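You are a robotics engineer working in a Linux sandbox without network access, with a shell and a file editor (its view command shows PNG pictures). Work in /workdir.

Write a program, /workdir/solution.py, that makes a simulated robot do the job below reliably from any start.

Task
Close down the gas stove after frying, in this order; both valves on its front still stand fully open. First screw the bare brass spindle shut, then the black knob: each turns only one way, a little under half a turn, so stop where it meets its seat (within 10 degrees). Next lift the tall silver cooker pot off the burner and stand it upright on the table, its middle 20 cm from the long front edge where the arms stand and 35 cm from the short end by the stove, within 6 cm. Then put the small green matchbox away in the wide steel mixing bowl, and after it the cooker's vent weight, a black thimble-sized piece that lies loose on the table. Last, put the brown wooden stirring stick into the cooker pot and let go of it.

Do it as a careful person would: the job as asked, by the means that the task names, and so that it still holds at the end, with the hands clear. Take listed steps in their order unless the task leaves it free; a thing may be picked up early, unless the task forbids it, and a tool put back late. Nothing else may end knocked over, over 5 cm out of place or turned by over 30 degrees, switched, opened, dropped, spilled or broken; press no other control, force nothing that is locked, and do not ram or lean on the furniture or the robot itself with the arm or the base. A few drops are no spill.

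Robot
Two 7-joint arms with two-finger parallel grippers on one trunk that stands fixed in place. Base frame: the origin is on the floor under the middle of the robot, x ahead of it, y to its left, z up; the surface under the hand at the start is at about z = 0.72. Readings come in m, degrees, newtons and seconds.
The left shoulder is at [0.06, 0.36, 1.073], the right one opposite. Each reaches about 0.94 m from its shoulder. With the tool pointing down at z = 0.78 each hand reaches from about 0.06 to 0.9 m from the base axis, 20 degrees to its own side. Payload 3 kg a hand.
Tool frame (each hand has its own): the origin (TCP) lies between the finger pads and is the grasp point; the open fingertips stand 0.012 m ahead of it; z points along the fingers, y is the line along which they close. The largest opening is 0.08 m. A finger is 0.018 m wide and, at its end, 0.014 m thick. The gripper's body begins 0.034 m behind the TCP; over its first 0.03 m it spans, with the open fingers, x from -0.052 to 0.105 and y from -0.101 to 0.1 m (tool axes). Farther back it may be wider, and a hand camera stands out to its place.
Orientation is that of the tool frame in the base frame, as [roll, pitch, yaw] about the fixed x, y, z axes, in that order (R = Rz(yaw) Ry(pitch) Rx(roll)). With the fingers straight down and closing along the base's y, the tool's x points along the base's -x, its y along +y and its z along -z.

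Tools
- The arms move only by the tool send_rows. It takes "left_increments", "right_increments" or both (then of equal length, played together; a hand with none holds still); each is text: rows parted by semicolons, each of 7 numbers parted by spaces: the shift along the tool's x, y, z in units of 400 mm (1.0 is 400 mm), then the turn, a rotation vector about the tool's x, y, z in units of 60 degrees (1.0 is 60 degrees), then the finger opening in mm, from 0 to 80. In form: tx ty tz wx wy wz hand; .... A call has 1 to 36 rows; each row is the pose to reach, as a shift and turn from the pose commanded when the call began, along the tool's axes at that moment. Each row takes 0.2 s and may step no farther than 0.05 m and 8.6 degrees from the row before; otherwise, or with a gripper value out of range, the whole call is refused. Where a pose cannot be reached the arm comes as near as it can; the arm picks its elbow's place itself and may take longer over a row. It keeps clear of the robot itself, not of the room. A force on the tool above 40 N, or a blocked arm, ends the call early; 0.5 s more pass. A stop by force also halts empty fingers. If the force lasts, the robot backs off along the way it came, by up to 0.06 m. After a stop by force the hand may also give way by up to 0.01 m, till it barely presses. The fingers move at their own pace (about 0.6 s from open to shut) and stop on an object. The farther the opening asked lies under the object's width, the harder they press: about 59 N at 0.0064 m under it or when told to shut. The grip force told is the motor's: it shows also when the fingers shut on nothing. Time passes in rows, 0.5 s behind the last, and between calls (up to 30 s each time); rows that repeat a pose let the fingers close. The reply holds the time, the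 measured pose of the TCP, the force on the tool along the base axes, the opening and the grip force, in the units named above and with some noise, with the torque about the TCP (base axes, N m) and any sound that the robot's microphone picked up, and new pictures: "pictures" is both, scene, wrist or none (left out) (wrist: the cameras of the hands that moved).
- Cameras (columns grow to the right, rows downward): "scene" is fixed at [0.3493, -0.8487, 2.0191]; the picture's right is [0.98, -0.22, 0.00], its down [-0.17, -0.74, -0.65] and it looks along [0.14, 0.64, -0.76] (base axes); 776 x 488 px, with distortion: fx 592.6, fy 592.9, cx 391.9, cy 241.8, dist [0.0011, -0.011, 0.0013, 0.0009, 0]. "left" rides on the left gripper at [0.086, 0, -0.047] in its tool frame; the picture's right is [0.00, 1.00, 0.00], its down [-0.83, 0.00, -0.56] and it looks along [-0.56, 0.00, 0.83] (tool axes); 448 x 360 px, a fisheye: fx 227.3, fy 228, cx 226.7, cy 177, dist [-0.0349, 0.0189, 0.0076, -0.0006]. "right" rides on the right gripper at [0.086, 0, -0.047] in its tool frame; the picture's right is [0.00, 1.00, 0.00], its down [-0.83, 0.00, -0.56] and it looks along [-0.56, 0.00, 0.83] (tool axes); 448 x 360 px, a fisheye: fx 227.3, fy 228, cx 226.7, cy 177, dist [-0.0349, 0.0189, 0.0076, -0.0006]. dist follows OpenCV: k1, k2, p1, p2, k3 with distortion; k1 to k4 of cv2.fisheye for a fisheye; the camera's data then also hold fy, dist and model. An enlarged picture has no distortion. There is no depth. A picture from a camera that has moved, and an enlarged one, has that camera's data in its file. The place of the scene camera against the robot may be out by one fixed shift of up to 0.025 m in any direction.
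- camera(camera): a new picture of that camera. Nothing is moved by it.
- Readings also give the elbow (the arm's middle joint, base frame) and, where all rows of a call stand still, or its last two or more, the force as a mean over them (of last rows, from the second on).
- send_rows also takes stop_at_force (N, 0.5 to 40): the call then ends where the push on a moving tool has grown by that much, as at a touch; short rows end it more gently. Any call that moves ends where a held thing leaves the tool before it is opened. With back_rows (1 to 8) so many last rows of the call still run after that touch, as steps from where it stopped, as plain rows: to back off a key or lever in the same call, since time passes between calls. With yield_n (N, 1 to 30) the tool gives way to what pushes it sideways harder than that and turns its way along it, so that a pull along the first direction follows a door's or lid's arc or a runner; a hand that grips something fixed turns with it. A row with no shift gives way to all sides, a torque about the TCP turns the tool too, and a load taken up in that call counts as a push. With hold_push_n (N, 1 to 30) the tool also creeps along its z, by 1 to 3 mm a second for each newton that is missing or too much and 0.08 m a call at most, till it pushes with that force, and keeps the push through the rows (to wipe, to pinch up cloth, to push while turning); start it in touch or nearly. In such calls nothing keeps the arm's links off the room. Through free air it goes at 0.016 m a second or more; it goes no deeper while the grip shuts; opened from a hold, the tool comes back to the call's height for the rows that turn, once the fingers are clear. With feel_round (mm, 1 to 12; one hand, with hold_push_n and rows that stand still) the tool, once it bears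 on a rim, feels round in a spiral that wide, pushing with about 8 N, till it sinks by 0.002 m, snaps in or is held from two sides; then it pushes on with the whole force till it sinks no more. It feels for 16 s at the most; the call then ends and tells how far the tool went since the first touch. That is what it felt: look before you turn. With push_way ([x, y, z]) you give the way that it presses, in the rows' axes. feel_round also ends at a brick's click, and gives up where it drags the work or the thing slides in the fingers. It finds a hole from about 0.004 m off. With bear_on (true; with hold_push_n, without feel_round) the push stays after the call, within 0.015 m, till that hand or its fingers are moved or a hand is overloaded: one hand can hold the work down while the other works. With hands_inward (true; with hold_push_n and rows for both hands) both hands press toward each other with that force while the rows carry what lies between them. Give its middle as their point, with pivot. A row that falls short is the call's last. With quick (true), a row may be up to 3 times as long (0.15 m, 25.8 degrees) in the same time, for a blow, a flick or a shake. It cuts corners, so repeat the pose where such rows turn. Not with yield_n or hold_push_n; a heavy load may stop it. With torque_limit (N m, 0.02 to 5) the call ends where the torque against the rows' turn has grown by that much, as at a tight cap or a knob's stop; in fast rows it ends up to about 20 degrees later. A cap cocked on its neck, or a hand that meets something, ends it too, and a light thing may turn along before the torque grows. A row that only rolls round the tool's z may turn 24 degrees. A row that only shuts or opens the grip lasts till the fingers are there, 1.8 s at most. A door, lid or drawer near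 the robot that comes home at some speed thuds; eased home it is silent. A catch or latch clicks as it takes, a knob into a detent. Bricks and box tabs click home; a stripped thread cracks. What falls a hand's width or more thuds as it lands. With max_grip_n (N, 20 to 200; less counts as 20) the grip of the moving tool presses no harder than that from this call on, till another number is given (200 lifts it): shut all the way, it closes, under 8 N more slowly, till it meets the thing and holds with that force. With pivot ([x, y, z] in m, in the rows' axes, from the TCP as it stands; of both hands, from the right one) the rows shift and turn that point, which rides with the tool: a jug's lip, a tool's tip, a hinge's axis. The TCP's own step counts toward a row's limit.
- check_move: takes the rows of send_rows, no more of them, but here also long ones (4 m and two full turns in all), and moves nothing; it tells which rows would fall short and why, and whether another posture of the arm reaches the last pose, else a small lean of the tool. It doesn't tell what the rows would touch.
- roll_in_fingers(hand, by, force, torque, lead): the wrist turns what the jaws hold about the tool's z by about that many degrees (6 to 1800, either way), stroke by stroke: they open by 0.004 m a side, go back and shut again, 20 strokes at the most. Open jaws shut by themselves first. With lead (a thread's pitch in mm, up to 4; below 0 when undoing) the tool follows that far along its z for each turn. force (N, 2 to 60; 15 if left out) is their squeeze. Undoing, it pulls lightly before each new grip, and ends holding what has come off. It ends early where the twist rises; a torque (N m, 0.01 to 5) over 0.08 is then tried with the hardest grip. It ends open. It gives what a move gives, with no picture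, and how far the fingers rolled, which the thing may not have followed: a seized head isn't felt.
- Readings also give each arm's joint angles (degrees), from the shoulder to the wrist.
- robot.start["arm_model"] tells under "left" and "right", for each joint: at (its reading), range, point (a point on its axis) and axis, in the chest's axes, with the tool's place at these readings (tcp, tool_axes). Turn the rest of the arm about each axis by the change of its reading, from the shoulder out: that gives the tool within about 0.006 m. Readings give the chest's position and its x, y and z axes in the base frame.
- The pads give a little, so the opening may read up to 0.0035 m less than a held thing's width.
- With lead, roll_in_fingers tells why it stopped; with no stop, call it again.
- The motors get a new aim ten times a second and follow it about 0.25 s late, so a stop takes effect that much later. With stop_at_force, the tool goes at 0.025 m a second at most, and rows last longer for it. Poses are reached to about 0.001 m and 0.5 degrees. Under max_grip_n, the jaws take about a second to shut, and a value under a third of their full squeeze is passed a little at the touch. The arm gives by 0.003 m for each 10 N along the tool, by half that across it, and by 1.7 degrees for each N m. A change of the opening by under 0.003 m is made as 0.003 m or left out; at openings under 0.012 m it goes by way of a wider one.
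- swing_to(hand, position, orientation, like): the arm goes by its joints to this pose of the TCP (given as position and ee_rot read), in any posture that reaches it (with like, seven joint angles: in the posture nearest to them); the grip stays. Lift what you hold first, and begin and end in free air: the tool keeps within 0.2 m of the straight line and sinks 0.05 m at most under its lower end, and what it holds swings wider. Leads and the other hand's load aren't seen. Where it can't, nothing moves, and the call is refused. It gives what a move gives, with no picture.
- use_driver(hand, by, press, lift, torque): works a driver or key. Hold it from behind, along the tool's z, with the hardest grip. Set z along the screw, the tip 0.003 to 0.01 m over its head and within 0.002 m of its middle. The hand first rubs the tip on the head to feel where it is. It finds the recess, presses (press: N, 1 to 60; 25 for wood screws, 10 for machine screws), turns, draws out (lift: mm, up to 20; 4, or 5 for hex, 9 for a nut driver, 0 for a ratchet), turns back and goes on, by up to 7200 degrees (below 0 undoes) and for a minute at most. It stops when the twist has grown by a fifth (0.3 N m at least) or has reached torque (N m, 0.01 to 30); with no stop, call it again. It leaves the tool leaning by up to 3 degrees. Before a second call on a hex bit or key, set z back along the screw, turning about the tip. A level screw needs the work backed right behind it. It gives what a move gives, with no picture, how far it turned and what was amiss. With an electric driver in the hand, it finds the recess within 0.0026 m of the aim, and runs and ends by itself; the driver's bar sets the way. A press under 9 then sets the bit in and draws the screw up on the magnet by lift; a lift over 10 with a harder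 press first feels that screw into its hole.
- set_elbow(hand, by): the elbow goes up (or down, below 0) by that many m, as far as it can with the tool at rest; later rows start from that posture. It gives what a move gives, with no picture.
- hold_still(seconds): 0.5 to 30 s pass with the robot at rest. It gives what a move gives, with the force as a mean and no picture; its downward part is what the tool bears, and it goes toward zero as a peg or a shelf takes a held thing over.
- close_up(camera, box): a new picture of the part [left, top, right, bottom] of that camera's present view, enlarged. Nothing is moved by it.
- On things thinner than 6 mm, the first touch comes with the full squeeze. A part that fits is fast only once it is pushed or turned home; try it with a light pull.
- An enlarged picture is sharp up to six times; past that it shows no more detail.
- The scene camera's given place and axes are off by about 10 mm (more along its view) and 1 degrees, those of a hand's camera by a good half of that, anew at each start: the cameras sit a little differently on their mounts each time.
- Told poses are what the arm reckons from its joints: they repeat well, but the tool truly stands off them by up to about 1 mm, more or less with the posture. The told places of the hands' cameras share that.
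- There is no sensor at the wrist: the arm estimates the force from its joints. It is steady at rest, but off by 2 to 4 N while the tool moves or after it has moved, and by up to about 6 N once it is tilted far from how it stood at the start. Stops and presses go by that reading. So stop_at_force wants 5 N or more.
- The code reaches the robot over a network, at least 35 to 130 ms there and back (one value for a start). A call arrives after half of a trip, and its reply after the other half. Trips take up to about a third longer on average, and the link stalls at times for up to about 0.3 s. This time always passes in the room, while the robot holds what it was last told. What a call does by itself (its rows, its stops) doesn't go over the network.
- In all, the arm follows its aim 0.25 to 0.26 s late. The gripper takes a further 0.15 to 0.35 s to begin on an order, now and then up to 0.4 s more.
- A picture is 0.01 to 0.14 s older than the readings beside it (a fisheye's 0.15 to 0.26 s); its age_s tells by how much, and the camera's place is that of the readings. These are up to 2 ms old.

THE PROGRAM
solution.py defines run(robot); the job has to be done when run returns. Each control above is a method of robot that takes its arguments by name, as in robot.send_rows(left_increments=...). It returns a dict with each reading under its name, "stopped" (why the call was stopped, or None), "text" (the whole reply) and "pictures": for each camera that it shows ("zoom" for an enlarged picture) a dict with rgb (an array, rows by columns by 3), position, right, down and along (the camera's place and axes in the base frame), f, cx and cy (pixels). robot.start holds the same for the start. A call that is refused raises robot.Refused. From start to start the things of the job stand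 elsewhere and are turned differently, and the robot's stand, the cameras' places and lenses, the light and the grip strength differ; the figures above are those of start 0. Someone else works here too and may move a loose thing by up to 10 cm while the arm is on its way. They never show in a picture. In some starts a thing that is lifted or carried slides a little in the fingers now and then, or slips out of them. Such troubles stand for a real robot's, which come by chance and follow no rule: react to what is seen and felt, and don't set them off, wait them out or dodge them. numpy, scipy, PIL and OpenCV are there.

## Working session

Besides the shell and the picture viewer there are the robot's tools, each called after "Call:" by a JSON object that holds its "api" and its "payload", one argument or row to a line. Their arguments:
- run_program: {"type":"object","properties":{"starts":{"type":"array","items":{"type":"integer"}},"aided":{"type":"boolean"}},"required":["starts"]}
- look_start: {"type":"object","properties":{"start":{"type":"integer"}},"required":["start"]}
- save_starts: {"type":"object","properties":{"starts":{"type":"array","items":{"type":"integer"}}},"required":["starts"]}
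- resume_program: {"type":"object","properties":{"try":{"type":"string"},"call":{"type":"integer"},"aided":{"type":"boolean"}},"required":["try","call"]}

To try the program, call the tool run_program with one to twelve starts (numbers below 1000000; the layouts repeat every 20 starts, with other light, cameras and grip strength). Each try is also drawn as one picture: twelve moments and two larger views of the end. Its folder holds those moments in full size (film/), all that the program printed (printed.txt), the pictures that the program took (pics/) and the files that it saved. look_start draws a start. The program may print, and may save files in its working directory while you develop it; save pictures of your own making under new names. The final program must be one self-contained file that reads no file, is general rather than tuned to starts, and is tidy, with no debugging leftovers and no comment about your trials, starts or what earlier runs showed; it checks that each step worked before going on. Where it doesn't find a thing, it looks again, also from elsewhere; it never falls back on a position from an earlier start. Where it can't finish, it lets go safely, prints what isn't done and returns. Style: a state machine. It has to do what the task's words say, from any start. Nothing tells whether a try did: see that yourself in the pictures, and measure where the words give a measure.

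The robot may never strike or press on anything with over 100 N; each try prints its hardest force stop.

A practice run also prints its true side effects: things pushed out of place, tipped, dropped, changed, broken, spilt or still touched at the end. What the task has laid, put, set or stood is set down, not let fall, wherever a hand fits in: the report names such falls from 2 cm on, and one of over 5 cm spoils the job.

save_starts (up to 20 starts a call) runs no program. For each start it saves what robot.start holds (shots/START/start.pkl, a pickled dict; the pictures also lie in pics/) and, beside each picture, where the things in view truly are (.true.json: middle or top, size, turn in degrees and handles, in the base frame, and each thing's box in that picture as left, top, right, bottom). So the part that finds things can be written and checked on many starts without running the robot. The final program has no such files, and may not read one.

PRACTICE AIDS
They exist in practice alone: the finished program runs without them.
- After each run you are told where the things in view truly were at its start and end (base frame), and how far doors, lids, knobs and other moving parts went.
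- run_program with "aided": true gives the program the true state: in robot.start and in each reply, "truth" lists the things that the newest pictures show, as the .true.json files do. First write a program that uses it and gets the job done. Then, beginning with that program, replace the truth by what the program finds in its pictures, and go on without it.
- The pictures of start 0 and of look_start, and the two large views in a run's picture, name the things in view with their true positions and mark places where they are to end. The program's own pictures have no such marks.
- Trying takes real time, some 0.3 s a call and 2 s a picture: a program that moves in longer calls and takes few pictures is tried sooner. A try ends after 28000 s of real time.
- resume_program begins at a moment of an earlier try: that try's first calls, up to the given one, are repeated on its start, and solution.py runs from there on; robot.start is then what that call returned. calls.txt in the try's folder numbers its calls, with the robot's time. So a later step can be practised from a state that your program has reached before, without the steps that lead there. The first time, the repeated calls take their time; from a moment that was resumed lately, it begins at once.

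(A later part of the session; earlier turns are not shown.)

```bash
cd /workdir; ls; wc -l src/*.py; cat src/a_geometry.py src/b3_things.py
```

```text
__pycache__
build.sh
dev
mont.py
pics
runs
shots
solution.py
src
start0
summ.py
v
  142 src/a_geometry.py
   72 src/b1_calib.py
   64 src/b2_valves.py
  234 src/b3_things.py
  144 src/b4_room.py
  224 src/c_arm.py
  187 src/d_plan.py
  606 src/e_job.py
 1673 total
"""Close down a gas stove: shut both valves, take the pot off and tidy up.

Everything is found in the pictures of the two hand cameras. The job runs as a
state machine (see Job), and each state checks its result before it hands on.
Lengths are in metres and angles in degrees, in the robot's base frame.
"""
import math
from collections import Counter, namedtuple
from itertools import chain, islice

import cv2
import numpy as np
from scipy.ndimage import (binary_closing, binary_opening, distance_transform_edt, gaussian_filter1d, label,
                           map_coordinates, maximum_filter)
from scipy.optimize import least_squares
from scipy.spatial.transform import Rotation

X, Y, Z = np.eye(3)
DOWN = np.diag([-1.0, 1.0, -1.0])       # fingers down, camera on the robot's side
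CAMERA_AT = np.array([0.086, 0.0, -0.047])
CAMERA_AXES = np.array([[0.0, -0.8264, -0.5631], [1.0, 0.0, 0.0], [0.0, -0.5631, 0.8264]])
TIP_AHEAD, PALM_BEHIND, WIDEST = 0.012, 0.034, 0.08

TABLE_Z = 0.72
CLUTTER_HEIGHT, STOVE_TOP = 0.145, TABLE_Z + 0.18
POT_FROM_FRONT, POT_FROM_END, POT_TOLERANCE = 0.20, 0.35, 0.055
VALVE_TRAVEL = 160.0
RELEASE = 0.009                          # how much wider the fingers open to let go
np.set_printoptions(precision=4, suppress=True, linewidth=200, legacy='1.25')  # dev
def log(*a): print(*[round(float(x), 4) if isinstance(x, float) else x for x in a], file=open('log.txt', 'a'))  # dev


# ---------------------------------------------------------------- geometry

def unit(vector):
    return np.asarray(vector, float) / np.linalg.norm(vector)


def turn(axis, degrees):
    return Rotation.from_rotvec(unit(axis) * math.radians(degrees)).as_matrix()


def wrap(degrees, period=360.0):
    return (degrees + period / 2) % period - period / 2


def heading(vector):
    return math.degrees(math.atan2(vector[1], vector[0]))


def level(degrees):
    """The horizontal unit vector with this heading."""
    return turn(Z, degrees) @ X


def at_height(point, z):
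    return np.array([point[0], point[1], z])


def apart(first, second):
    """Distance seen from above."""
    return math.hypot(first[0] - second[0], first[1] - second[1])


def radius_from(centre, points):
    return np.hypot(points[..., 0] - centre[0], points[..., 1] - centre[1])


def downward(yaw, pitch=0.0):
    """A tool that points down; a positive pitch raises its camera side."""
    return turn(Z, yaw) @ turn(Y, pitch) @ DOWN


def angle_between(first, second):
    return math.degrees(Rotation.from_matrix(first.T @ second).magnitude())


class View:
    """A picture with its camera model, corrected by the mount's error."""

    def __init__(self, picture, mount=np.zeros(6)):
        self.rgb = np.asarray(picture["rgb"])
        self.gray = cv2.cvtColor(self.rgb, cv2.COLOR_RGB2GRAY).astype(np.float32)
        self.focal = np.array([picture["f"], picture.get("fy", picture["f"])], float)
        self.centre = np.array([picture["cx"], picture["cy"]], float)
        self.lens = np.array(picture["dist"]) if picture.get("model") == "fisheye" else None
        axes = np.stack([picture["right"], picture["down"], picture["along"]], 1)
        self.place(np.array(picture["position"], float), axes, mount)

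    def place(self, position, axes, mount):
        axes = Rotation.from_matrix(axes).as_matrix()
        self.position = position + axes @ mount[:3]
        self.axes = axes @ Rotation.from_rotvec(mount[3:]).as_matrix()

    def _lens_gain(self, angle):
        return np.polyval([*self.lens[::-1], 1.0], angle * angle)

    def project(self, points):
        local = (np.asarray(points) - self.position) @ self.axes
        across, depth = local[..., :2], local[..., 2]
        if self.lens is None:
            gain = 1.0 / np.maximum(depth, 1e-6)
        else:
            radius = np.maximum(np.linalg.norm(across, axis=-1), 1e-9)
            angle = np.arctan2(radius, depth)
            gain = angle * self._lens_gain(angle) / radius
        return across * gain[..., None] * self.focal + self.centre

    def ray(self, pixel):
        across = (np.asarray(pixel, float) - self.centre) / self.focal
        if self.lens is None:
            return self.axes @ unit([*across, 1.0])
        bent = angle = max(np.linalg.norm(across), 1e-9)
        for _ in range(8):
            angle = bent / self._lens_gain(angle)
        return self.axes @ np.array([*(across * math.sin(angle) / bent), math.cos(angle)])

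    def shows(self, points):
        """Which points lie inside the picture, and not where the fingers may hide them."""
        pixels = self.project(points)
        local = (np.asarray(points) - self.position) @ self.axes
        size = np.array(self.gray.shape[::-1])
        inside = np.all((pixels > 1) & (pixels < size - 2), axis=-1)
        ahead = local[..., 2] > 0.5 * np.linalg.norm(local, axis=-1)
        return inside & ahead & (local[..., 1] < 0.3 * local[..., 2])

    def sample(self, points):
        """The colours at a grid of points."""
        pixels = np.clip(self.project(points), -1e4, 1e4).astype(np.float32)
        return cv2.remap(self.rgb, pixels[..., 0], pixels[..., 1], cv2.INTER_LINEAR)

    def brightness(self, pixels):
        return map_coordinates(self.gray, [pixels[..., 1], pixels[..., 0]], order=1, mode="nearest")


def triangulate(origins, directions):
    """The point nearest to several rays, and by how much the worst ray misses it."""
    across = [np.eye(3) - np.outer(way, way) for way in map(unit, directions)]
    point = np.linalg.solve(sum(across), sum(m @ o for m, o in zip(across, origins)))
    return point, max(np.linalg.norm(m @ (point - o)) for m, o in zip(across, origins))


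# ---------------------------------------------------------------- things seen from above

POT_HEIGHT, POT_MOUTH, POT_RADIUS, BURNER_HEIGHT = 0.135, 0.096, 0.11, 0.125
BOWL_HEIGHT, BOWL_RIM, BOWL_RADIUS, BOWL_FLOOR = 0.062, 0.071, 0.074, TABLE_Z + 0.004
BOX_SIZE = (0.05, 0.036, 0.015)
WEIGHT_SIZE = (0.019, 0.019, 0.018)
STICK_SIZE = (0.2, 0.024, 0.009)
STICK_WIDTHS = {-0.07: 0.0166, -0.035: 0.0186, 0.0: 0.0206, 0.035: 0.0226, 0.07: 0.0232}    # counted from its middle


class Thing(namedtuple("Thing", "centre heading offset", defaults=[0.0])):
    """The middle of a thing's top, the way its length runs, and how far along that it is best held."""

    @property
    def hold(self):
        return self.centre + level(self.heading) * self.offset


class Plan:
    """A view laid out on a level grid around a point: rows along x, columns along y."""

    def __init__(self, view, middle, reach, grain):
        along_x, along_y = (np.arange(-half, half, grain) for half in np.broadcast_to(reach, 2))
        self.points = middle + along_x[:, None, None] * X + along_y[:, None] * Y
        self.grain = grain
        self.seen = view.shows(self.points)
        rgb = view.sample(self.points).astype(np.float32) + 4
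        usual = np.median(rgb[self.seen], axis=0) if self.seen.any() else np.ones(3, np.float32)
        self.rgb = np.where(self.seen[..., None], rgb / usual, np.float32(1))
        self.light = np.log(self.rgb.mean(axis=-1))

    def lookup(self, image, points):
        """The values of an image on this grid under some points."""
        cells = np.round((points - self.points[0, 0])[..., :2] / self.grain).astype(int)
        cells = np.clip(cells, 0, np.subtract(image.shape, 1))
        return image[cells[..., 0], cells[..., 1]]

    def smooth(self, image, width):
        return cv2.GaussianBlur(np.float32(image), (0, 0), width / self.grain)

    def peaks(self, score, least, spacing):
        """The points of the local maxima over least with their scores, best first."""
        tops = (score == maximum_filter(score, round(spacing / self.grain))) & (score > least) & self.seen
        return sorted(zip(self.points[tops], score[tops]), key=lambda peak: -peak[1])

    def around(self, image, radius, count=12):
        """The values on a circle round every point."""
        steps = [np.round(level(angle)[:2] * radius / self.grain).astype(int) for angle in np.arange(count) * 360 / count]
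        return np.stack([np.roll(image, step, (0, 1)) for step in steps])

    def patches(self, mask, gap):
        """The points of each connected part of a mask, across gaps up to this wide."""
        mask = mask & self.seen
        joined = cv2.dilate(mask.astype(np.uint8), np.ones((round(gap / self.grain) + 1,) * 2, np.uint8))
        parts, _ = label(joined)
        sizes = np.bincount(parts[mask])
        return [self.points[mask & (parts == part)] for part in np.argsort(-sizes)[:12] if sizes[part] > 8]


def first_edge(places, steps, least, window):
    """The first place with a step in brightness that is over least and the largest in its window."""
    edges = (steps == maximum_filter(steps, window)) & (steps > least)
    return places[edges][0] if edges.any() else None


def find_table_corner(views):
    """The corner where the table's front edge meets its short end, or None; the last view is near that end."""
    steps = []
    for view in views:
        plan = Plan(view, np.array([0.25, 0.7 * view.position[1], TABLE_Z]), (0.19, 0.28), 0.002)
        light = plan.smooth(plan.light, 0.002)
        steps.append(np.abs(np.median(light[6:] - light[:-6], axis=1)))
    front = first_edge(plan.points[3:-3, 0, 0][::-1], np.mean(steps, axis=0)[::-1], 0.1, 25)
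    if front is None:
        return None
    plan = Plan(views[-1], np.array([front + 0.2, 0.45, TABLE_Z]), (0.19, 0.22), 0.002)
    light = plan.smooth(plan.light, 0.002)
    steps = np.percentile(np.abs(light[:, 6:] - light[:, :-6]), 35, axis=0)
    end = first_edge(plan.points[0, 3:-3, 1], steps, max(0.08, 0.3 * steps.max()), 5)
    return None if end is None else np.array([front, end, TABLE_Z])


def find_valves(views):
    """Pairs of dark discs side by side on the stove's front, best first, the left one first."""
    middle = np.array([0.7, 0.1, TABLE_Z + VALVE_HEIGHT + 0.004])
    plans = [Plan(view, middle, (0.2, 0.45), 0.002) for view in views]
    darkness = sum(np.percentile(plan.around(plan.smooth(plan.light, 0.003), 0.038), 15, axis=0)
                   - plan.smooth(plan.light, 0.009) for plan in plans) / len(plans)
    discs = plans[0].peaks(darkness, 0.12, 0.05)[:8]
    pairs = [(min(one, other), left, right) for left, one in discs for right, other in discs
             if abs(left[0] - right[0]) < 0.02 and 0.3 < left[1] - right[1] < 0.43]
    return [(left, right) for _, left, right in sorted(pairs, key=lambda pair: -pair[0])]


def find_rim(view, near, reach, radius):
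    """The level circles of this radius at the height of near, best first."""
    grain = max(0.001, np.max(reach) / 200)
    plan = Plan(view, near, np.add(reach, radius + 0.01), grain)
    slope_x, slope_y = np.gradient(plan.smooth(plan.light, grain), grain)
    slope = (slope_x + 1j * slope_y) * cv2.erode(plan.seen.astype(np.uint8), np.ones((7, 7), np.uint8))
    edges = slope ** 2 / (np.abs(slope) ** 2 + 20.0 ** 2)
    span = np.arange(-round(radius / grain) - 5, round(radius / grain) + 6) * grain
    spoke = span[:, None] + 1j * span
    ring = np.exp(-0.5 * ((np.abs(spoke) - radius) / 0.0015) ** 2)
    kernel = ring / ring.sum() * np.exp(2j * np.angle(spoke))
    score = sum(cv2.filter2D(part(edges), -1, part(kernel), borderType=cv2.BORDER_CONSTANT)
                for part in (np.real, np.imag))
    find_rim.score = [round(float(s), 2) for p, s in plan.peaks(score, 0.1, 0.04)[:3]]  # dev
    return [Thing(point, 0.0) for point, _ in plan.peaks(score, 0.3, 0.02)]


def find_pot(view, near, reach):
    """The pot as it stands on the table."""
    return find_rim(view, at_height(near, TABLE_Z + POT_HEIGHT), reach, POT_MOUTH)


def find_bowl(view, near, reach):
    return find_rim(view, at_height(near, TABLE_Z + BOWL_HEIGHT), reach, BOWL_RIM)


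def outline(points):
    """The smallest rectangle round some points: as a Thing, and its length and width."""
    middle, (first, second), angle = cv2.minAreaRect(points[:, :2].astype(np.float32))
    return Thing(at_height(middle, points[0, 2]), angle + 90 * (second > first)), max(first, second), min(first, second)


def is_film(rgb):
    """Where the colours are those of the pink bag."""
    red, green, blue = np.moveaxis(np.float32(rgb), -1, 0)
    return (red > 1.25 * green) & (blue > green) & (red > 75)


def barest_sides(view, box):
    """Where along the matchbox the fingers meet the least of the bag and of the scraps beside it."""
    places, sides = np.arange(-0.03, 0.0305, 0.001), np.outer((-1, 1), np.arange(0.022, 0.038, 0.001)).ravel()
    strips = places[:, None, None] * level(box.heading) + sides[:, None] * level(box.heading + 90)
    litter = np.zeros(len(places))
    for depth in (0.003, 0.011):
        rgb = view.sample(box.centre + strips - Z * depth)
        gray = rgb.mean(axis=-1)
        litter += np.minimum((gray > 1.8 * np.percentile(gray, 30)).sum(axis=1) / 3, 1) + 3 * is_film(rgb).any(axis=1)
    cost = gaussian_filter1d(np.convolve(litter, np.ones(19) / 19, "same"), 3) + 5 * np.abs(places)
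    return places[np.where(np.abs(places) < 0.0125, cost, np.inf).argmin()]


def film_is_caught(view, before, position, axes):
    """Whether the bag shows under the raised fingertips, where an earlier view had none on the table."""
    ahead, aside = np.arange(-0.015, 0.02, 0.001), np.arange(-0.04, 0.04, 0.001)
    points = position + (ahead[:, None, None] * X + aside[:, None] * Y + 0.02 * Z) @ axes.T
    rays = points - view.position
    behind = view.position + rays * (TABLE_Z + 0.008 - view.position[2]) / rays[..., 2:]
    known = cv2.dilate(np.uint8(is_film(before.sample(behind))), np.ones((7, 7))) > 0
    film_is_caught.score = np.sum(is_film(view.sample(points)) & ~known)  # dev
    return np.sum(is_film(view.sample(points)) & ~known) > 20


def find_matchbox(view, near, reach):
    """Whatever looks like the matchbox's green label."""
    plan = Plan(view, at_height(near, TABLE_Z + BOX_SIZE[2]), np.add(reach, 0.03), max(0.0005, np.max(reach) / 300))
    red, green, blue = cv2.split(plan.smooth(plan.rgb, plan.grain))
    boxes = map(outline, plan.patches((green > 1.2 * red) & (green > 1.02 * blue) & (green < 1.6 * blue), 0.004))
    return [box._replace(offset=barest_sides(view, box))
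            for box, length, width in boxes if 0.032 < length < 0.056 and 0.02 < width < 0.042]


def brown_bars(view, middle, reach):
    """Narrow brown things at the height of middle, with their lengths; their headings run to the wider end."""
    plan = Plan(view, middle, reach, max(0.001, np.max(reach) / 400))
    red, green, blue = cv2.split(plan.smooth(plan.rgb, plan.grain))
    brown = (red > 1.18 * green + 0.03) & (green > blue)
    for points in plan.patches(binary_opening(brown, np.ones((6, 6))), 0.004):
        mean = points.mean(axis=0)
        way = np.linalg.svd(points - mean, full_matrices=False)[2][0]
        along, across = (points - mean) @ way, (points - mean) @ np.cross(Z, way)
        halfway = (along.max() + along.min()) / 2
        if across.std() < 0.009:
            yield Thing(mean + way * halfway, heading(way if halfway < 0 else -way)), np.ptp(along)


def find_stick(view, near, reach):
    """Whatever has the stick's colour and length."""
    bars = brown_bars(view, at_height(near, TABLE_Z + 0.006), np.add(reach, 0.11))
    return [bar for bar, length in bars if abs(length - STICK_SIZE[0]) < 0.025]


def dark_spots(view, near, reach):
    """Points where something of the weight's size is darker than the table round it, best first."""
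    plan = Plan(view, at_height(near, TABLE_Z + 0.01), np.add(reach, 0.03), max(0.001, np.max(reach) / 300))
    ring, middle = plan.around(plan.smooth(plan.light, 0.002), 0.021, 16), plan.smooth(plan.light, 0.005)
    alone, crowded = (np.minimum(low, 0.2) - middle - (high - low) - np.maximum(high - 0.3, 0)
                      for low, high in (np.percentile(ring, shares, axis=0) for shares in ((5, 80), (20, 60))))
    return plan.peaks(np.maximum(alone, crowded / 8), 0.01, 0.03)


def faint_spots(view, near, reach):
    """Like dark_spots, but for an open table top, where a shadow beside the weight does no harm."""
    plan = Plan(view, at_height(near, TABLE_Z + 0.01), np.add(reach, 0.03), max(0.001, np.max(reach) / 300))
    ring = np.percentile(plan.around(plan.smooth(plan.light, 0.002), 0.024, 16), 30, axis=0)
    return plan.peaks(np.minimum(ring, 0.2) - plan.smooth(plan.light, 0.005), 0.22, 0.03)


def black_in_bowl(view, centre):
    """Whatever is of the weight's size and much darker than the bowl's floor round it."""
    plan = Plan(view, at_height(centre, BOWL_FLOOR + 0.01), 0.07, 0.001)
    ring = np.percentile(plan.around(plan.smooth(plan.light, 0.001), 0.014, 16), 25, axis=0)
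    darkness = (ring - plan.smooth(plan.light, 0.004)) * (radius_from(centre, plan.points) < 0.045)
    black_in_bowl.score = darkness.max()  # dev
    return [Thing(point, 0.0) for point, _ in plan.peaks(darkness, 0.6, 0.02)]


def find_weight(view, near, reach=0.015):
    """Whatever looks like the standing vent weight in an enlarged picture: a dark ring round a black bore."""
    plan = Plan(view, at_height(near, TABLE_Z + WEIGHT_SIZE[2]), np.add(reach, 0.025), 0.0004)
    light, close = plan.smooth(plan.light, 0.0006), radius_from(near, plan.points) < reach
    bore, ring, body, table = (np.percentile(plan.around(light, radius), share, axis=0)
                               for radius, share in ((0.0025, 70), (0.0058, 20), (0.0075, 60), (0.018, 50)))
    score = plan.smooth(np.where((body < table) & close, ring - bore, 0), 0.0006)
    find_weight.score = [round(float(s), 2) for p, s in plan.peaks(score, 0.2, 0.02)[:3]]  # dev
    return [Thing(point, 0.0) for point, _ in plan.peaks(score, 0.55, 0.02)]


def find_fallen_weight(view, near, reach=0.02):
    """Whatever looks like the weight on its side or its head in an enlarged picture: dark, with a sharp outline."""
    plan = Plan(view, at_height(near, TABLE_Z + WEIGHT_SIZE[2] / 2), reach + 0.025, 0.0004)
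    light, close = plan.smooth(plan.light, 0.0004), radius_from(near, plan.points) < reach
    slope = np.minimum(np.hypot(*np.gradient(light)) / 0.06, 1)
    edges = np.max([plan.around(slope, radius, 24) for radius in np.arange(0.008, 0.0135, 0.0008)], axis=0)
    table, brightest = np.percentile(plan.around(light, 0.018, 24), (60, 92), axis=0)
    alone = (table - plan.smooth(light, 0.004) > 0.1) & (brightest - table < 0.3)
    score = plan.smooth(edges.mean(axis=0) * (alone & close), 0.002)
    find_weight.score = ('fallen', [round(float(s), 2) for p, s in plan.peaks(score, 0.2, 0.02)[:3]])  # dev
    return [Thing(point + Z * WEIGHT_SIZE[2] / 2, 0.0) for point, _ in plan.peaks(score, 0.68, 0.02)]
```

```bash
cd /workdir; cat src/b4_room.py src/c_arm.py src/d_plan.py
```

```text
# ---------------------------------------------------------------- room for the hand

def block(xs, ys, zs, spacing=0.007):
    """Points on the faces of a box."""
    spans = [np.linspace(low, high, math.ceil(abs(high - low) / spacing) + 1) for low, high in (xs, ys, zs)]
    points = np.stack(np.meshgrid(*spans, indexing="ij"), -1)
    inner = np.zeros(points.shape[:3], bool)
    inner[1:-1, 1:-1, 1:-1] = True
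    return points[~inner]


def cube(middle, half):
    """The corners of a cube."""
    return middle + block(*[(-half, half)] * 3, spacing=1)


HAND_BODY = np.vstack([block((-0.018, 0.018), (-0.102, 0.102), (-0.034, -0.034)),
                       block((-0.022, 0.022), (-0.102, 0.102), (-0.042, -0.042)),
                       block((-0.031, 0.031), (-0.102, 0.102), (-0.060, -0.100), 0.016),
                       block((-0.052, -0.030), (-0.014, 0.014), (-0.043, -0.078), 0.012),
                       block((0.073, 0.107), (-0.013, 0.013), (-0.040, -0.073), 0.012),
                       block((-0.040, 0.040), (-0.040, 0.040), (-0.110, -0.170), 0.03)])
FINGER = np.vstack([block((-0.009, 0.009), (0.0, 0.015), (0.012, -0.006)),
                    block((-0.010, 0.010), (0.010, 0.026), (-0.018, -0.030), 0.01)])


def hand_points(opening):
    """Points on the gripper, in the tool frame."""
    finger = FINGER + Y * opening / 2
    return np.vstack([HAND_BODY, finger, finger * [1, -1, 1]])


Vessel = namedtuple("Vessel", "floor mouth radius")      # its radii: inside below, inside above, outside
VESSELS = {"pot": Vessel(0.088, 0.095, POT_RADIUS), "bowl": Vessel(0.047, 0.070, BOWL_RADIUS)}
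SIZES = {"matchbox": BOX_SIZE, "weight": WEIGHT_SIZE, "stick": STICK_SIZE}


def side_gap(name, thing, points):
    """How far points are from a thing, seen from above."""
    if name in VESSELS:
        return radius_from(thing.centre, points) - VESSELS[name].radius
    local = np.abs((points - thing.centre) @ turn(Z, thing.heading))[..., :2] - np.divide(SIZES[name][:2], 2)
    return np.linalg.norm(np.maximum(local, 0), axis=-1) + np.minimum(local.max(axis=-1), 0)


def thing_points(name, thing):
    """Points on a small thing that lies on the table."""
    length, width, height = SIZES[name]
    return thing.centre + block((-length / 2, length / 2), (-width / 2, width / 2), (-height, 0), 0.012) \
        @ turn(Z, thing.heading).T


def lift_over_wall(name, thing, points, margin):
    """How much higher points must be to stay off the wall of a vessel."""
    floor, mouth, outside = VESSELS[name]
    radius, rim = radius_from(thing.centre, points), thing.centre[2]
    wall = np.interp(radius + margin, [floor, mouth], [TABLE_Z, rim + margin])
    return (wall - points[:, 2])[radius < outside + margin].max(initial=0.0)


class Kitchen:
    """What is known of the table, the stove and the things."""

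    def __init__(self):
        self.corner = None
        self.stove_front = None
        self.valves = {}
        self.things = {}
        self.box_in_bowl = None          # counted from the bowl's middle
        self.floor = self.heights = self.spare = None
        self.blocked = []                # how the tool was turned when it met something on its way down

    @property
    def pot_goal(self):
        return at_height(self.corner + [POT_FROM_FRONT, -POT_FROM_END, 0], TABLE_Z + POT_HEIGHT)

    def on_table(self, points, margin):
        return ((points[..., 0] > self.corner[0] + margin) & (points[..., 1] < self.corner[1] - margin)
                & (points[..., 0] < self.stove_front - margin))

    def may_lie(self, name, point):
        """Whether a thing can lie at a point: on the table, and not where another one is."""
        return self.on_table(point, -0.012) and point[0] < self.stove_front - 0.02 and all(
            side_gap(other, thing, point) > 0 for other, thing in self.things.items() if other != name)

    def is_open(self, point):
        """Whether a point is on the table top, and off the other things there."""
        return self.on_table(point, 0.008) and self.floor.lookup(self.spare, point) > 0.008

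    def stove_gap(self, points):
        """The distances from the stove: its leaning panel, the two valves and the cooktop over the knob."""
        spindle, knob = self.valves["spindle"], self.valves["knob"]
        ahead, above = self.stove_front - points[:, 0], points[:, 2] - STOVE_TOP
        panel = np.max([ahead, above, (points - spindle) @ PANEL_OUT], axis=0)
        cooktop = np.max([ahead, above, points[:, 1] - (spindle[1] + knob[1]) / 2], axis=0)
        valves = [np.linalg.norm(points - foot - PANEL_OUT * 0.008, axis=1) - radius
                  for foot, radius in ((spindle, 0.016), (knob, 0.028))]
        return np.min([panel, cooktop, *valves], axis=0)

    def gap(self, points, without=(), things=None):
        """The least distance of points from the stove and the things of the job."""
        gaps = [self.stove_gap(points).min()]
        for name, thing in (things or self.things).items():
            if name not in without:
                gaps.append(np.maximum(side_gap(name, thing, points), points[:, 2] - thing.centre[2]).min())
        return min(gaps)

    def bare_table(self, plan):
        """Where a view shows the open table top."""
        tint = np.ptp(np.log(plan.smooth(plan.rgb, 0.003)), axis=-1)
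        rough = np.hypot(*np.gradient(plan.light))
        odd = ((tint > 0.3) | (rough > 0.13) | (plan.light > 0.55) | (plan.light < -1.15)) & self.on_table(plan.points, 0.02)
        odd = binary_closing(odd, np.ones((5, 5)))
        shown = plan.seen & (plan.points[..., 0] < self.stove_front - 0.025)
        parts, _ = label(shown & ~binary_opening(odd, np.ones((2, 2))))
        largest = np.bincount(parts[parts > 0], minlength=2).argmax()
        return shown & ~binary_opening((parts != largest) & shown, np.ones((3, 3)))

    def map_clutter(self, views):
        """Note how high other things may stand on the table: nothing is on a line of sight to its bare top."""
        plans = [Plan(view, np.array([0.5, -0.1, TABLE_Z]), (0.4, 0.75), 0.004) for view in views]
        bare = [self.bare_table(plan) for plan in plans]
        self.floor = plans[0]
        self.heights = np.zeros(self.floor.seen.shape)
        for height in np.arange(0.01, CLUTTER_HEIGHT, 0.01):
            points = self.floor.points + Z * height
            free = [self.floor.lookup(mask, view.position + (points - view.position) * above / (above - height))
                    for view, mask in zip(views, bare) for above in [view.position[2] - TABLE_Z]]
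            self.heights[~np.any(free, axis=0)] = height
        for name, thing in self.things.items():
            self.heights[side_gap(name, thing, self.floor.points) < (0.025 if name in VESSELS else 0.008)] = 0
        self.heights[~self.on_table(self.floor.points, 0.025)] = 0
        self.spare = distance_transform_edt(self.heights < 0.025) * self.floor.grain

    def was_blocked(self, axes):
        return sum(angle_between(axes, other) < 25 for other in self.blocked)

    def clutter(self, points):
        """The cost of having these points so deep in the other things on the table, or so close to them."""
        steps = np.array([level(angle) * 0.012 for angle in range(0, 360, 90)])
        heights = self.floor.lookup(self.heights, points + steps[:, None])
        return np.sqrt(np.sum(np.clip(TABLE_Z + heights - points[:, 2], 0, 0.04) / 0.16))


# ---------------------------------------------------------------- the arms

class Setback(Exception):
    """A step did not work out; the state machine tries it afresh."""


class NotFound(Setback):
    """A search of the whole table has missed a thing."""


Load = namedtuple("Load", "name points width")           # what a hand holds, in the tool frame


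class Arm:
    """One arm with its gripper and its camera."""

    def __init__(self, robot, side):
        self.robot, self.side = robot, side
        self.sign = 1 if side == "left" else -1
        self.shoulder = np.array([0.06, 0.36 * self.sign, 1.073])
        self.readings = {}
        self.take(robot.start)
        self.aim = self.pose
        self.jaws = min(80.0, self.opening * 1000)
        self.mount = np.zeros(6)
        self.load = None
        self.last_view = None
        self.parked_posture = None

    def take(self, reply):
        prefix = self.side + "_"
        self.readings.update({key[len(prefix):]: value for key, value in reply.items() if key.startswith(prefix)})

    @property
    def pose(self):
        axes = Rotation.from_euler("xyz", self.readings["ee_rot"], degrees=True).as_matrix()
        return np.array(self.readings["position"], float), axes

    @property
    def opening(self):
        return self.readings["opening"]

    @property
    def force(self):
        return np.array(self.readings["force"], float)

    def easy_yaw(self, position):
        """The yaw that leaves the last joint in the middle of its range."""
        return heading(position - self.shoulder) - 45 * self.sign

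    def strain(self, position, axes):
        """How hard a pose is for this arm: near 0 where it is easy."""
        flange = position - axes[:, 2] * 0.207 - self.shoulder
        stretch = np.linalg.norm(flange - 0.088 * unit(flange - axes[:, 2] * (flange @ axes[:, 2])))
        twist = abs(self._yaw_and_lean(position, axes)[0] - self.easy_yaw(position))
        across = max(0.0, -self.sign * position[1] - 0.1) * max(0.0, 0.35 - position[0])
        return 15 * max(0.0, 0.3 - stretch) + 15 * max(0.0, stretch - 0.63) + (twist / 140) ** 4 + 70 * across

    @property
    def holds(self):
        """The name of what the fingers still hold, or None."""
        if self.load and self.opening < self.load.width / 2:
            self.load = None
        return self.load and self.load.name

    def _yaw_and_lean(self, position, axes):
        way = np.cross(-Z, axes[:, 2])
        size = np.linalg.norm(way)
        lean = way * math.atan2(size, -axes[2, 2]) / max(size, 1e-9)
        upright = Rotation.from_rotvec(-lean).as_matrix() @ axes
        easy = self.easy_yaw(position)
        return easy + wrap(heading(-upright[:, 0]) - easy), lean

    def _line(self, start, end, step):
        """Poses from start to end that turn the way the wrist allows and keep away from the shoulder."""
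        (yaw0, lean0), (yaw1, lean1) = self._yaw_and_lean(*start), self._yaw_and_lean(*end)
        if abs(wrap(yaw1 - yaw0)) < 20:
            yaw1 = yaw0 + wrap(yaw1 - yaw0)
        parts = np.linspace(0, 1, 201)
        points = np.linspace(start[0], end[0], len(parts))
        radii = radius_from(self.shoulder, points)
        least = np.interp(parts, [0, 1], np.minimum(radii[[0, -1]], 0.38))
        points[:, :2] += (points - self.shoulder)[:, :2] * np.maximum(least / radii - 1, 0)[:, None]
        swing = math.hypot(yaw1 - yaw0, math.degrees(np.linalg.norm(lean1 - lean0)))
        effort = np.cumsum([0, *np.maximum(np.linalg.norm(np.diff(points, axis=0), axis=1) / step, swing / 5.5 / 200 + 1e-9)])
        stops = np.interp(np.linspace(0, effort[-1], math.ceil(effort[-1]) + 1)[1:], effort, parts)
        return [(np.array([np.interp(part, parts, column) for column in points.T]),
                 Rotation.from_rotvec(lean0 + (lean1 - lean0) * part).as_matrix() @ downward(yaw0 + (yaw1 - yaw0) * part))
                for part in stops]

    def _rows(self, poses):
        origin, frame = self.aim
        rows = [[*(frame.T @ (position - origin) / 0.4),
                 *(Rotation.from_matrix(frame.T @ axes).as_rotvec(degrees=True) / 60), self.jaws]
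                for position, axes in poses]
        return {self.side + "_increments": ";".join(" ".join(f"{value:.6f}" for value in row) for row in rows)}

    def reaches(self, way):
        """Whether the arm could go through these poses from where it is."""
        poses = []
        for start, end in zip([self.aim, *way], way):
            poses += self._line(start, end, 0.03)[::-5][::-1]
        try:
            text = self.robot.check_move(**self._rows(poses))["text"]
            if 'fall short' in text: log('    cm', self.side, way[-1][0], len(poses), text[:230].replace(chr(10), ' '))  # dev
            return "fall short" not in text
        except self.robot.Refused:
            return False

    def follow(self, way, step=0.035, jaws=None, rest=0, **options):
        """Go through the poses of way; returns why the arm was stopped, or None."""
        if jaws is not None:
            self.jaws = float(np.clip(jaws, 0, 80))
        poses, last = [], self.aim
        for pose in way:
            poses += self._line(last, pose, step)
            last = pose
        poses += [last] * rest
        for first in range(0, len(poses), 36):
            part = poses[first:first + 36]
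            reply = self.robot.send_rows(**self._rows(part), **options)
            self.take(reply)
            if reply['stopped']: log('stop', self.side, reply['stopped'], self.pose[0], self.force, self.opening)  # dev
            self.aim = self.pose if reply["stopped"] else part[-1]
            if reply["stopped"]:
                return reply["stopped"]
        return None

    def pass_through(self, way, **options):
        """Go through poses in free air."""
        stopped = self.follow(way, **options)
        if stopped:
            raise Setback(f"the {self.side} arm was stopped ({stopped})")

    def is_at(self, position, axes, within):
        here, frame = self.pose
        return np.linalg.norm(here - position) < within and angle_between(frame, axes) < within * 600

    def move(self, position, axes=None, within=0.003, **options):
        """Go straight to a pose through free air, and make sure that the tool is there."""
        goal = (np.array(position, float), self.aim[1] if axes is None else axes)
        for _ in range(3):
            self.pass_through([goal], **options)
            if self.is_at(*goal, within):
                return
            log('short', self.side, goal[0], np.round((self.pose[0]-goal[0])*1000,1), round(angle_between(self.pose[1],goal[1]),1), self.readings['joint angles'])  # dev
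            self.aim = self.pose
        raise Setback(f"the {self.side} arm does not reach {np.round(goal[0], 2)}")

    def way_to(self, position, axes, via=()):
        """Poses that lead to a pose at a height that clears all in front of the stove."""
        here, frame = self.aim
        points = np.vstack([hand_points(WIDEST), *([self.load.points] if self.load else [])])
        height = STOVE_TOP + 0.012 - min((points @ frame[2]).min(), (points @ axes[2]).min())
        way = [(at_height(here, height), frame)] if here[2] < height else []
        way += [(at_height(point, height), frame) for point in via]
        if position[2] < height:
            way.append((at_height(position, height), axes))
        return way + [(position, axes)]

    def travel(self, position, axes, via=(), within=0.003, **options):
        self.pass_through(self.way_to(position, axes, via)[:-1], **options)
        self.move(position, axes, within, **options)

    def park(self):
        """Go out of the way, and back to the posture of the first time there if the arm has wandered from it."""
        place = np.array([0.35, 0.76 * self.sign, 1.18])
        if apart(self.aim[0], place) < 0.01:
            return
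        self.pass_through(self.way_to(place, DOWN), step=0.045)
        angles = self.readings["joint angles"]
        log('park', self.side, angles)  # dev
        self.parked_posture = self.parked_posture or list(angles)
        if np.abs(np.subtract(angles, self.parked_posture)).max() > 70 or not self.is_at(place, DOWN, 0.02):
            self.aim = self.pose
            self.take(self.robot.swing_to(hand=self.side, position=list(place), orientation=[180.0, 0.0, 180.0],
                                          like=self.parked_posture))
            self.aim = self.pose
            log('SWUNG', self.readings['joint angles'], self.pose[0])  # dev

    def feel_to(self, position, force, step=0.004, **options):
        """Go slowly to a position, stopping at a touch; returns by how much the tool stayed short."""
        self.follow([(position, self.aim[1])], step, stop_at_force=force, **options)
        return np.linalg.norm(self.pose[0] - position)

    def touch_down(self):
        """Feel for the table from just above it, and bring the fingertips within a millimetre of it."""
        position, axes = self.aim
        before = self.force[2]
        for depth in np.arange(1, 7) * 0.001:
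            self.follow([(position - Z * depth, axes)], rest=1)
            if self.force[2] > before + 3 and self.pose[0][2] > self.aim[0][2] + 0.0005:
                break
        log('touch', depth, before, self.force[2], self.pose[0][2])  # dev
        self.follow([(at_height(position, self.pose[0][2] + 0.001), axes)])

    def open(self, width):
        self.load = None
        self.follow([self.aim], jaws=width * 1000, rest=4)

    def shut(self, force=200):
        self.follow([self.aim], jaws=0, rest=7, max_grip_n=force)

    def look_from(self, place, axes):
        """A picture with the camera at this place, or as near to it as the arm gets."""
        self.pass_through(self.way_to(place - axes @ CAMERA_AT, axes), rest=1)
        if not self.is_at(*self.aim, 0.003):
            self.aim = self.pose
        return self.look()

    def look(self):
        self.last_view = View(self.robot.camera(camera=self.side)["pictures"][self.side], self.mount)
        return self.last_view

    def enlarge(self, view, points, least=75):
        """An enlarged picture of the part of view that holds these points, least pixels wide or more."""
        pixels = view.project(np.reshape(points, (-1, 3)))
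        size = np.array(view.gray.shape[::-1])
        side = int(np.clip(np.ptp(pixels, axis=0).max(), least, size.min()))
        corner = np.clip((pixels.min(0) + pixels.max(0) - side) / 2, 0, size - side).astype(int)
        box = [int(value) for value in (*corner, *(corner + side))]
        return View(self.robot.close_up(camera=self.side, box=box)["pictures"]["zoom"], self.mount)


# ---------------------------------------------------------------- planning

Grasp = namedtuple("Grasp", "arm position axes width opening")
Grip = namedtuple("Grip", "play slack force")    # how much wider it opens, how much its width may be off, newtons
GRIPS = {"matchbox": Grip(0.012, 0.003, 20), "weight": Grip(0.024, 0.008, 30), "stick": Grip(0.018, 0.0008, 30)}
PITCHES = (0, 14, -14, 21, -21, 30, -30)
LIFTS = (0.0, 0.03, 0.06, 0.1)


def crowding(gap):
    """The cost of passing something so closely."""
    return 100.0 if gap < 0.002 else 2 * max(0.0, 1 - gap / 0.03) ** 2


def lookout(point, axes, height):
    """The pose of a tool turned like this whose camera sees a point clear of the fingers, from this much higher."""
    eye = axes @ unit([-0.32, 0, 1])
    return point - eye * height / -eye[2] - axes @ CAMERA_AT, axes


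def holds_on(name, thing):
    """Where and how the fingers can close on a thing: (cost, point, yaw, width).

    The stick goes into the pot only if it is held by an end, and it should not hide the camera's view.
    """
    if name == "weight":
        return [(0.0, thing.centre, yaw, WEIGHT_SIZE[1]) for yaw in range(0, 360, 15)]
    if name == "matchbox":
        return [(3.0, thing.centre, thing.heading + swing, BOX_SIZE[0]) if swing % 180
                else (0.0, thing.hold, thing.heading + swing, BOX_SIZE[1]) for swing in range(0, 360, 90)]
    return [(3.0 if abs(along) < 0.07 else 0.5 * ((along > 0) != (flip > 0)),
             thing.centre + level(thing.heading) * along, thing.heading + flip, width)
            for along, width in STICK_WIDTHS.items() for flip in (0, 180)]


def grasps(kitchen, arms, name, things):
    """The ways to take a thing off the table with their costs, best first; arms gives each arm's own cost."""
    found = []
    for cost, point, yaw, width in holds_on(name, things[name]):
        opening = width + GRIPS[name].play
        for pitch in PITCHES:
            axes = downward(yaw, pitch)
            hand = hand_points(opening) @ axes.T
            position = at_height(point, TABLE_Z + 0.002 - (FINGER @ axes[2]).min())
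            swept = np.vstack([position + hand + Z * lift for lift in LIFTS])
            gap = min(kitchen.gap(swept, (name,), things), position[2] + (HAND_BODY @ axes[2]).min() - TABLE_Z)
            room = crowding(gap) + kitchen.clutter(position + hand) / 3 + 3 * kitchen.was_blocked(axes)
            slant = abs(pitch) / (15 if name == "stick" else 40)
            found += [(cost + room + slant + own + arm.strain(position, axes), Grasp(arm, position, axes, width, opening))
                      for arm, own in arms.items()]
    return sorted((entry for entry in found if entry[0] < 20), key=lambda entry: entry[0])


def is_handy(kitchen, arms, name, things):
    """Whether a hand gets at a thing with ease."""
    log('  handy', name, things[name].centre, round(things[name].heading), [round(c, 2) for c, _ in grasps(kitchen, arms, name, things)[:1]])  # dev
    return any(cost < min(arms.values()) + 1.5 for cost, _ in grasps(kitchen, arms, name, things))


def first_that(test, ranked, most=40):
    """The first of some ranked entries that passes a test, or None."""
    return next((entry for _, entry in islice(ranked, most) if test(entry)), None)


def places_in_bowl(kitchen, arm):
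    """Poses that bring the held thing as low into the bowl as the hand allows, best first.

    The matchbox lies toward one side, which leaves room for the weight beside it.
    """
    bowl, load, found = kitchen.things["bowl"], arm.load, []
    hand = hand_points(load.width + RELEASE)
    ring = bowl.centre + np.array([level(angle) for angle in range(0, 360, 10)]) * 0.029
    for yaw in range(0, 360, 15):
        for pitch in PITCHES:
            axes = downward(yaw, pitch)
            held = load.points @ axes.T
            middle = held.mean(axis=0)
            if load.name == "matchbox":
                length = np.append(np.linalg.svd((held - middle)[:, :2], full_matrices=False)[2][0], 0)
                spots = [bowl.centre + length * side for side in (-0.011, 0.011)]
            elif kitchen.box_in_bowl is None:
                spots = [bowl.centre]
            else:
                spots = [ring[side_gap("matchbox", kitchen.box_in_bowl, ring - bowl.centre).argmax()]]
            for spot in spots:
                position = at_height(spot - middle, BOWL_FLOOR - held[:, 2].min())
                position = position + Z * lift_over_wall("bowl", bowl, position + hand @ axes.T, 0.004)
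                fall = position[2] + middle[2] - SIZES[load.name][2] / 2 - BOWL_FLOOR
                tilt = np.ptp(held[:, 2]) - SIZES[load.name][2]
                gap = kitchen.gap(position + hand @ axes.T, ("bowl",))
                if fall < 0.035 and gap > 0.004:
                    room = crowding(gap) + kitchen.clutter(position + hand @ axes.T) / 2 + 3 * kitchen.was_blocked(axes)
                    found.append((100 * fall + 40 * tilt + room + arm.strain(position, axes), (position, axes)))
    return sorted(found, key=lambda entry: entry[0])


def places_in_pot(kitchen, arm):
    """Poses that stand the held stick on the pot's floor, leaning to its wall as flat as the hand allows, best first."""
    pot, load, found = kitchen.things["pot"], arm.load, []
    hand = hand_points(load.width + RELEASE)
    side = 1 if load.points[:, 0].mean() < 0 else -1
    for yaw in range(0, 360, 15):
        for pitch in range(-10, 80, 2):
            axes = downward(yaw, side * pitch)
            held = load.points @ axes.T
            way, across = level(yaw) * side, level(yaw + 90)
            slope = np.ptp(held[:, 2])
            spot = pot.centre - way * (POT_MOUTH - 0.012 + (held @ way).min()) - across * (held @ across).mean()
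            position = at_height(spot, TABLE_Z + 0.005 - held[:, 2].min())
            if held[held[:, 2].argmin()] @ way > 0 and slope < 0.16 \
                    and lift_over_wall("pot", pot, position + np.vstack([hand @ axes.T, held]), 0.005) == 0:
                found.append((10 * slope + arm.strain(position, axes) + 3 * kitchen.was_blocked(axes), (position, axes)))
                break
    return sorted(found, key=lambda entry: entry[0])


def free_places(kitchen, arm, things, takers):
    """Poses that lay the held thing where it has room and lies in the reach of a taker, best first."""
    load, found = arm.load, []
    hand = hand_points(load.width + RELEASE)
    here, frame = arm.aim
    for x in kitchen.corner[0] + np.arange(0.05, 0.31, 0.04):
        for y in kitchen.corner[1] - np.arange(0.05, 1.0, 0.04):
            for swing in range(-180, 180, 30):
                axes = turn(Z, swing - heading(frame[:, 1]) + 90) @ frame
                held = load.points @ axes.T
                position = np.array([x, y, TABLE_Z]) - at_height(held.mean(axis=0), held[:, 2].min())
                strain = arm.strain(position, axes)
                if strain > 1 or not kitchen.on_table(position + held, 0.03).all():
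                    continue
                room = min(kitchen.gap(position + held, (load.name,), things), 0.1,
                           kitchen.floor.lookup(kitchen.spare, position + held).min())
                if room > 0.03:
                    far = min(own + 10 * max(0.0, abs(apart((x, y), taker.shoulder) - 0.47) - 0.12)
                              for taker, own in takers.items())
                    found.append((strain + far - 10 * room + 0.5 * apart(position, here), (position, axes)))
    return [(cost, (position, axes)) for cost, (position, axes) in sorted(found, key=lambda entry: entry[0])[:150]
            if kitchen.gap(position + hand @ axes.T) > 0.015
            and kitchen.clutter(position + np.vstack([hand, load.points]) @ axes.T) < 0.5]


def pot_spot(kitchen, without):
    """Where the pot is to stand: near its goal, and clear of the things around."""
    goal = kitchen.pot_goal
    others = [(name, thing) for name, thing in kitchen.things.items() if name not in ("pot", *without)]

    def room(spot):
        return min((side_gap(name, thing, spot) - POT_RADIUS for name, thing in others), default=1.0)

    spots = [goal + level(angle) * radius for radius in (0, 0.01, 0.02, 0.03, 0.04) for angle in range(0, 360, 20)]
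    best = min(spots, key=lambda spot: 0.6 * apart(spot, goal) - min(room(spot), 0.025))
    return best, room(best)


# The pads slip on the spindle where it is stiff. The edge of a finger's white shank bites
# better when it is pressed on the spindle's end; it has to lie close to the middle of that.
FINGER_EDGE = np.array([-0.0074, 0.0095, 0.0113])
EDGE_SHIFTS = (0.0, -0.001, 0.001, 0.0, -0.002, 0.002)
EDGE_PRESS, ARM_STIFFNESS = 37.5, 8000.0


def spindle_pose(tip, angle, out, point=np.zeros(3)):
    """The pose, turned round the spindle by angle, that has a point of the tool this far out from its tip."""
    axes = turn(PANEL_OUT, angle) @ facing_panel(0, 40, 0)
    return tip + PANEL_OUT * out - axes @ point, axes


# The knob sits too deep under the cooktop for a grip, so a corner of the shut
# fingers pushes its fin round: one corner for the first stroke, another for the rest.
PUSH_CORNERS = (np.array([-0.008, -0.014, 0.012]), np.array([0.008, -0.014, 0.012]))
PUSH_LEANS = np.array([[80, -23, 11, 38], [120, -27, 17, 39], [150, -29, 17, 41]], float)
LAST_LEAN = (-16, 1, 44)
SHUT_FINGERS = block((-0.008, 0.008), (-0.014, 0.014), (-0.006, 0.012), 0.001)


def push_pose(pivot, stroke, angle, lead=0.0):
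    """The pose whose fingertip touches the fin at this angle, and presses into it by lead."""
    radius, depth = 0.013, 0.021
    lean = [np.interp(angle, PUSH_LEANS[:, 0], column) for column in PUSH_LEANS.T[1:]] if stroke == 0 else LAST_LEAN
    axes, corner = facing_panel(*lean), PUSH_CORNERS[stroke]
    along, behind = dial(angle), dial(angle + 90)
    finger = (SHUT_FINGERS - corner) @ axes.T
    beside_fin = (finger @ PANEL_OUT + depth < FIN_TOP - 0.001) & (finger @ along + radius < FIN_REACH - 0.001)
    aside = FIN_HALF_WIDTH - (finger[beside_fin] @ behind).min() - lead
    return pivot + PANEL_OUT * depth + along * radius + behind * aside - axes @ corner, axes
```

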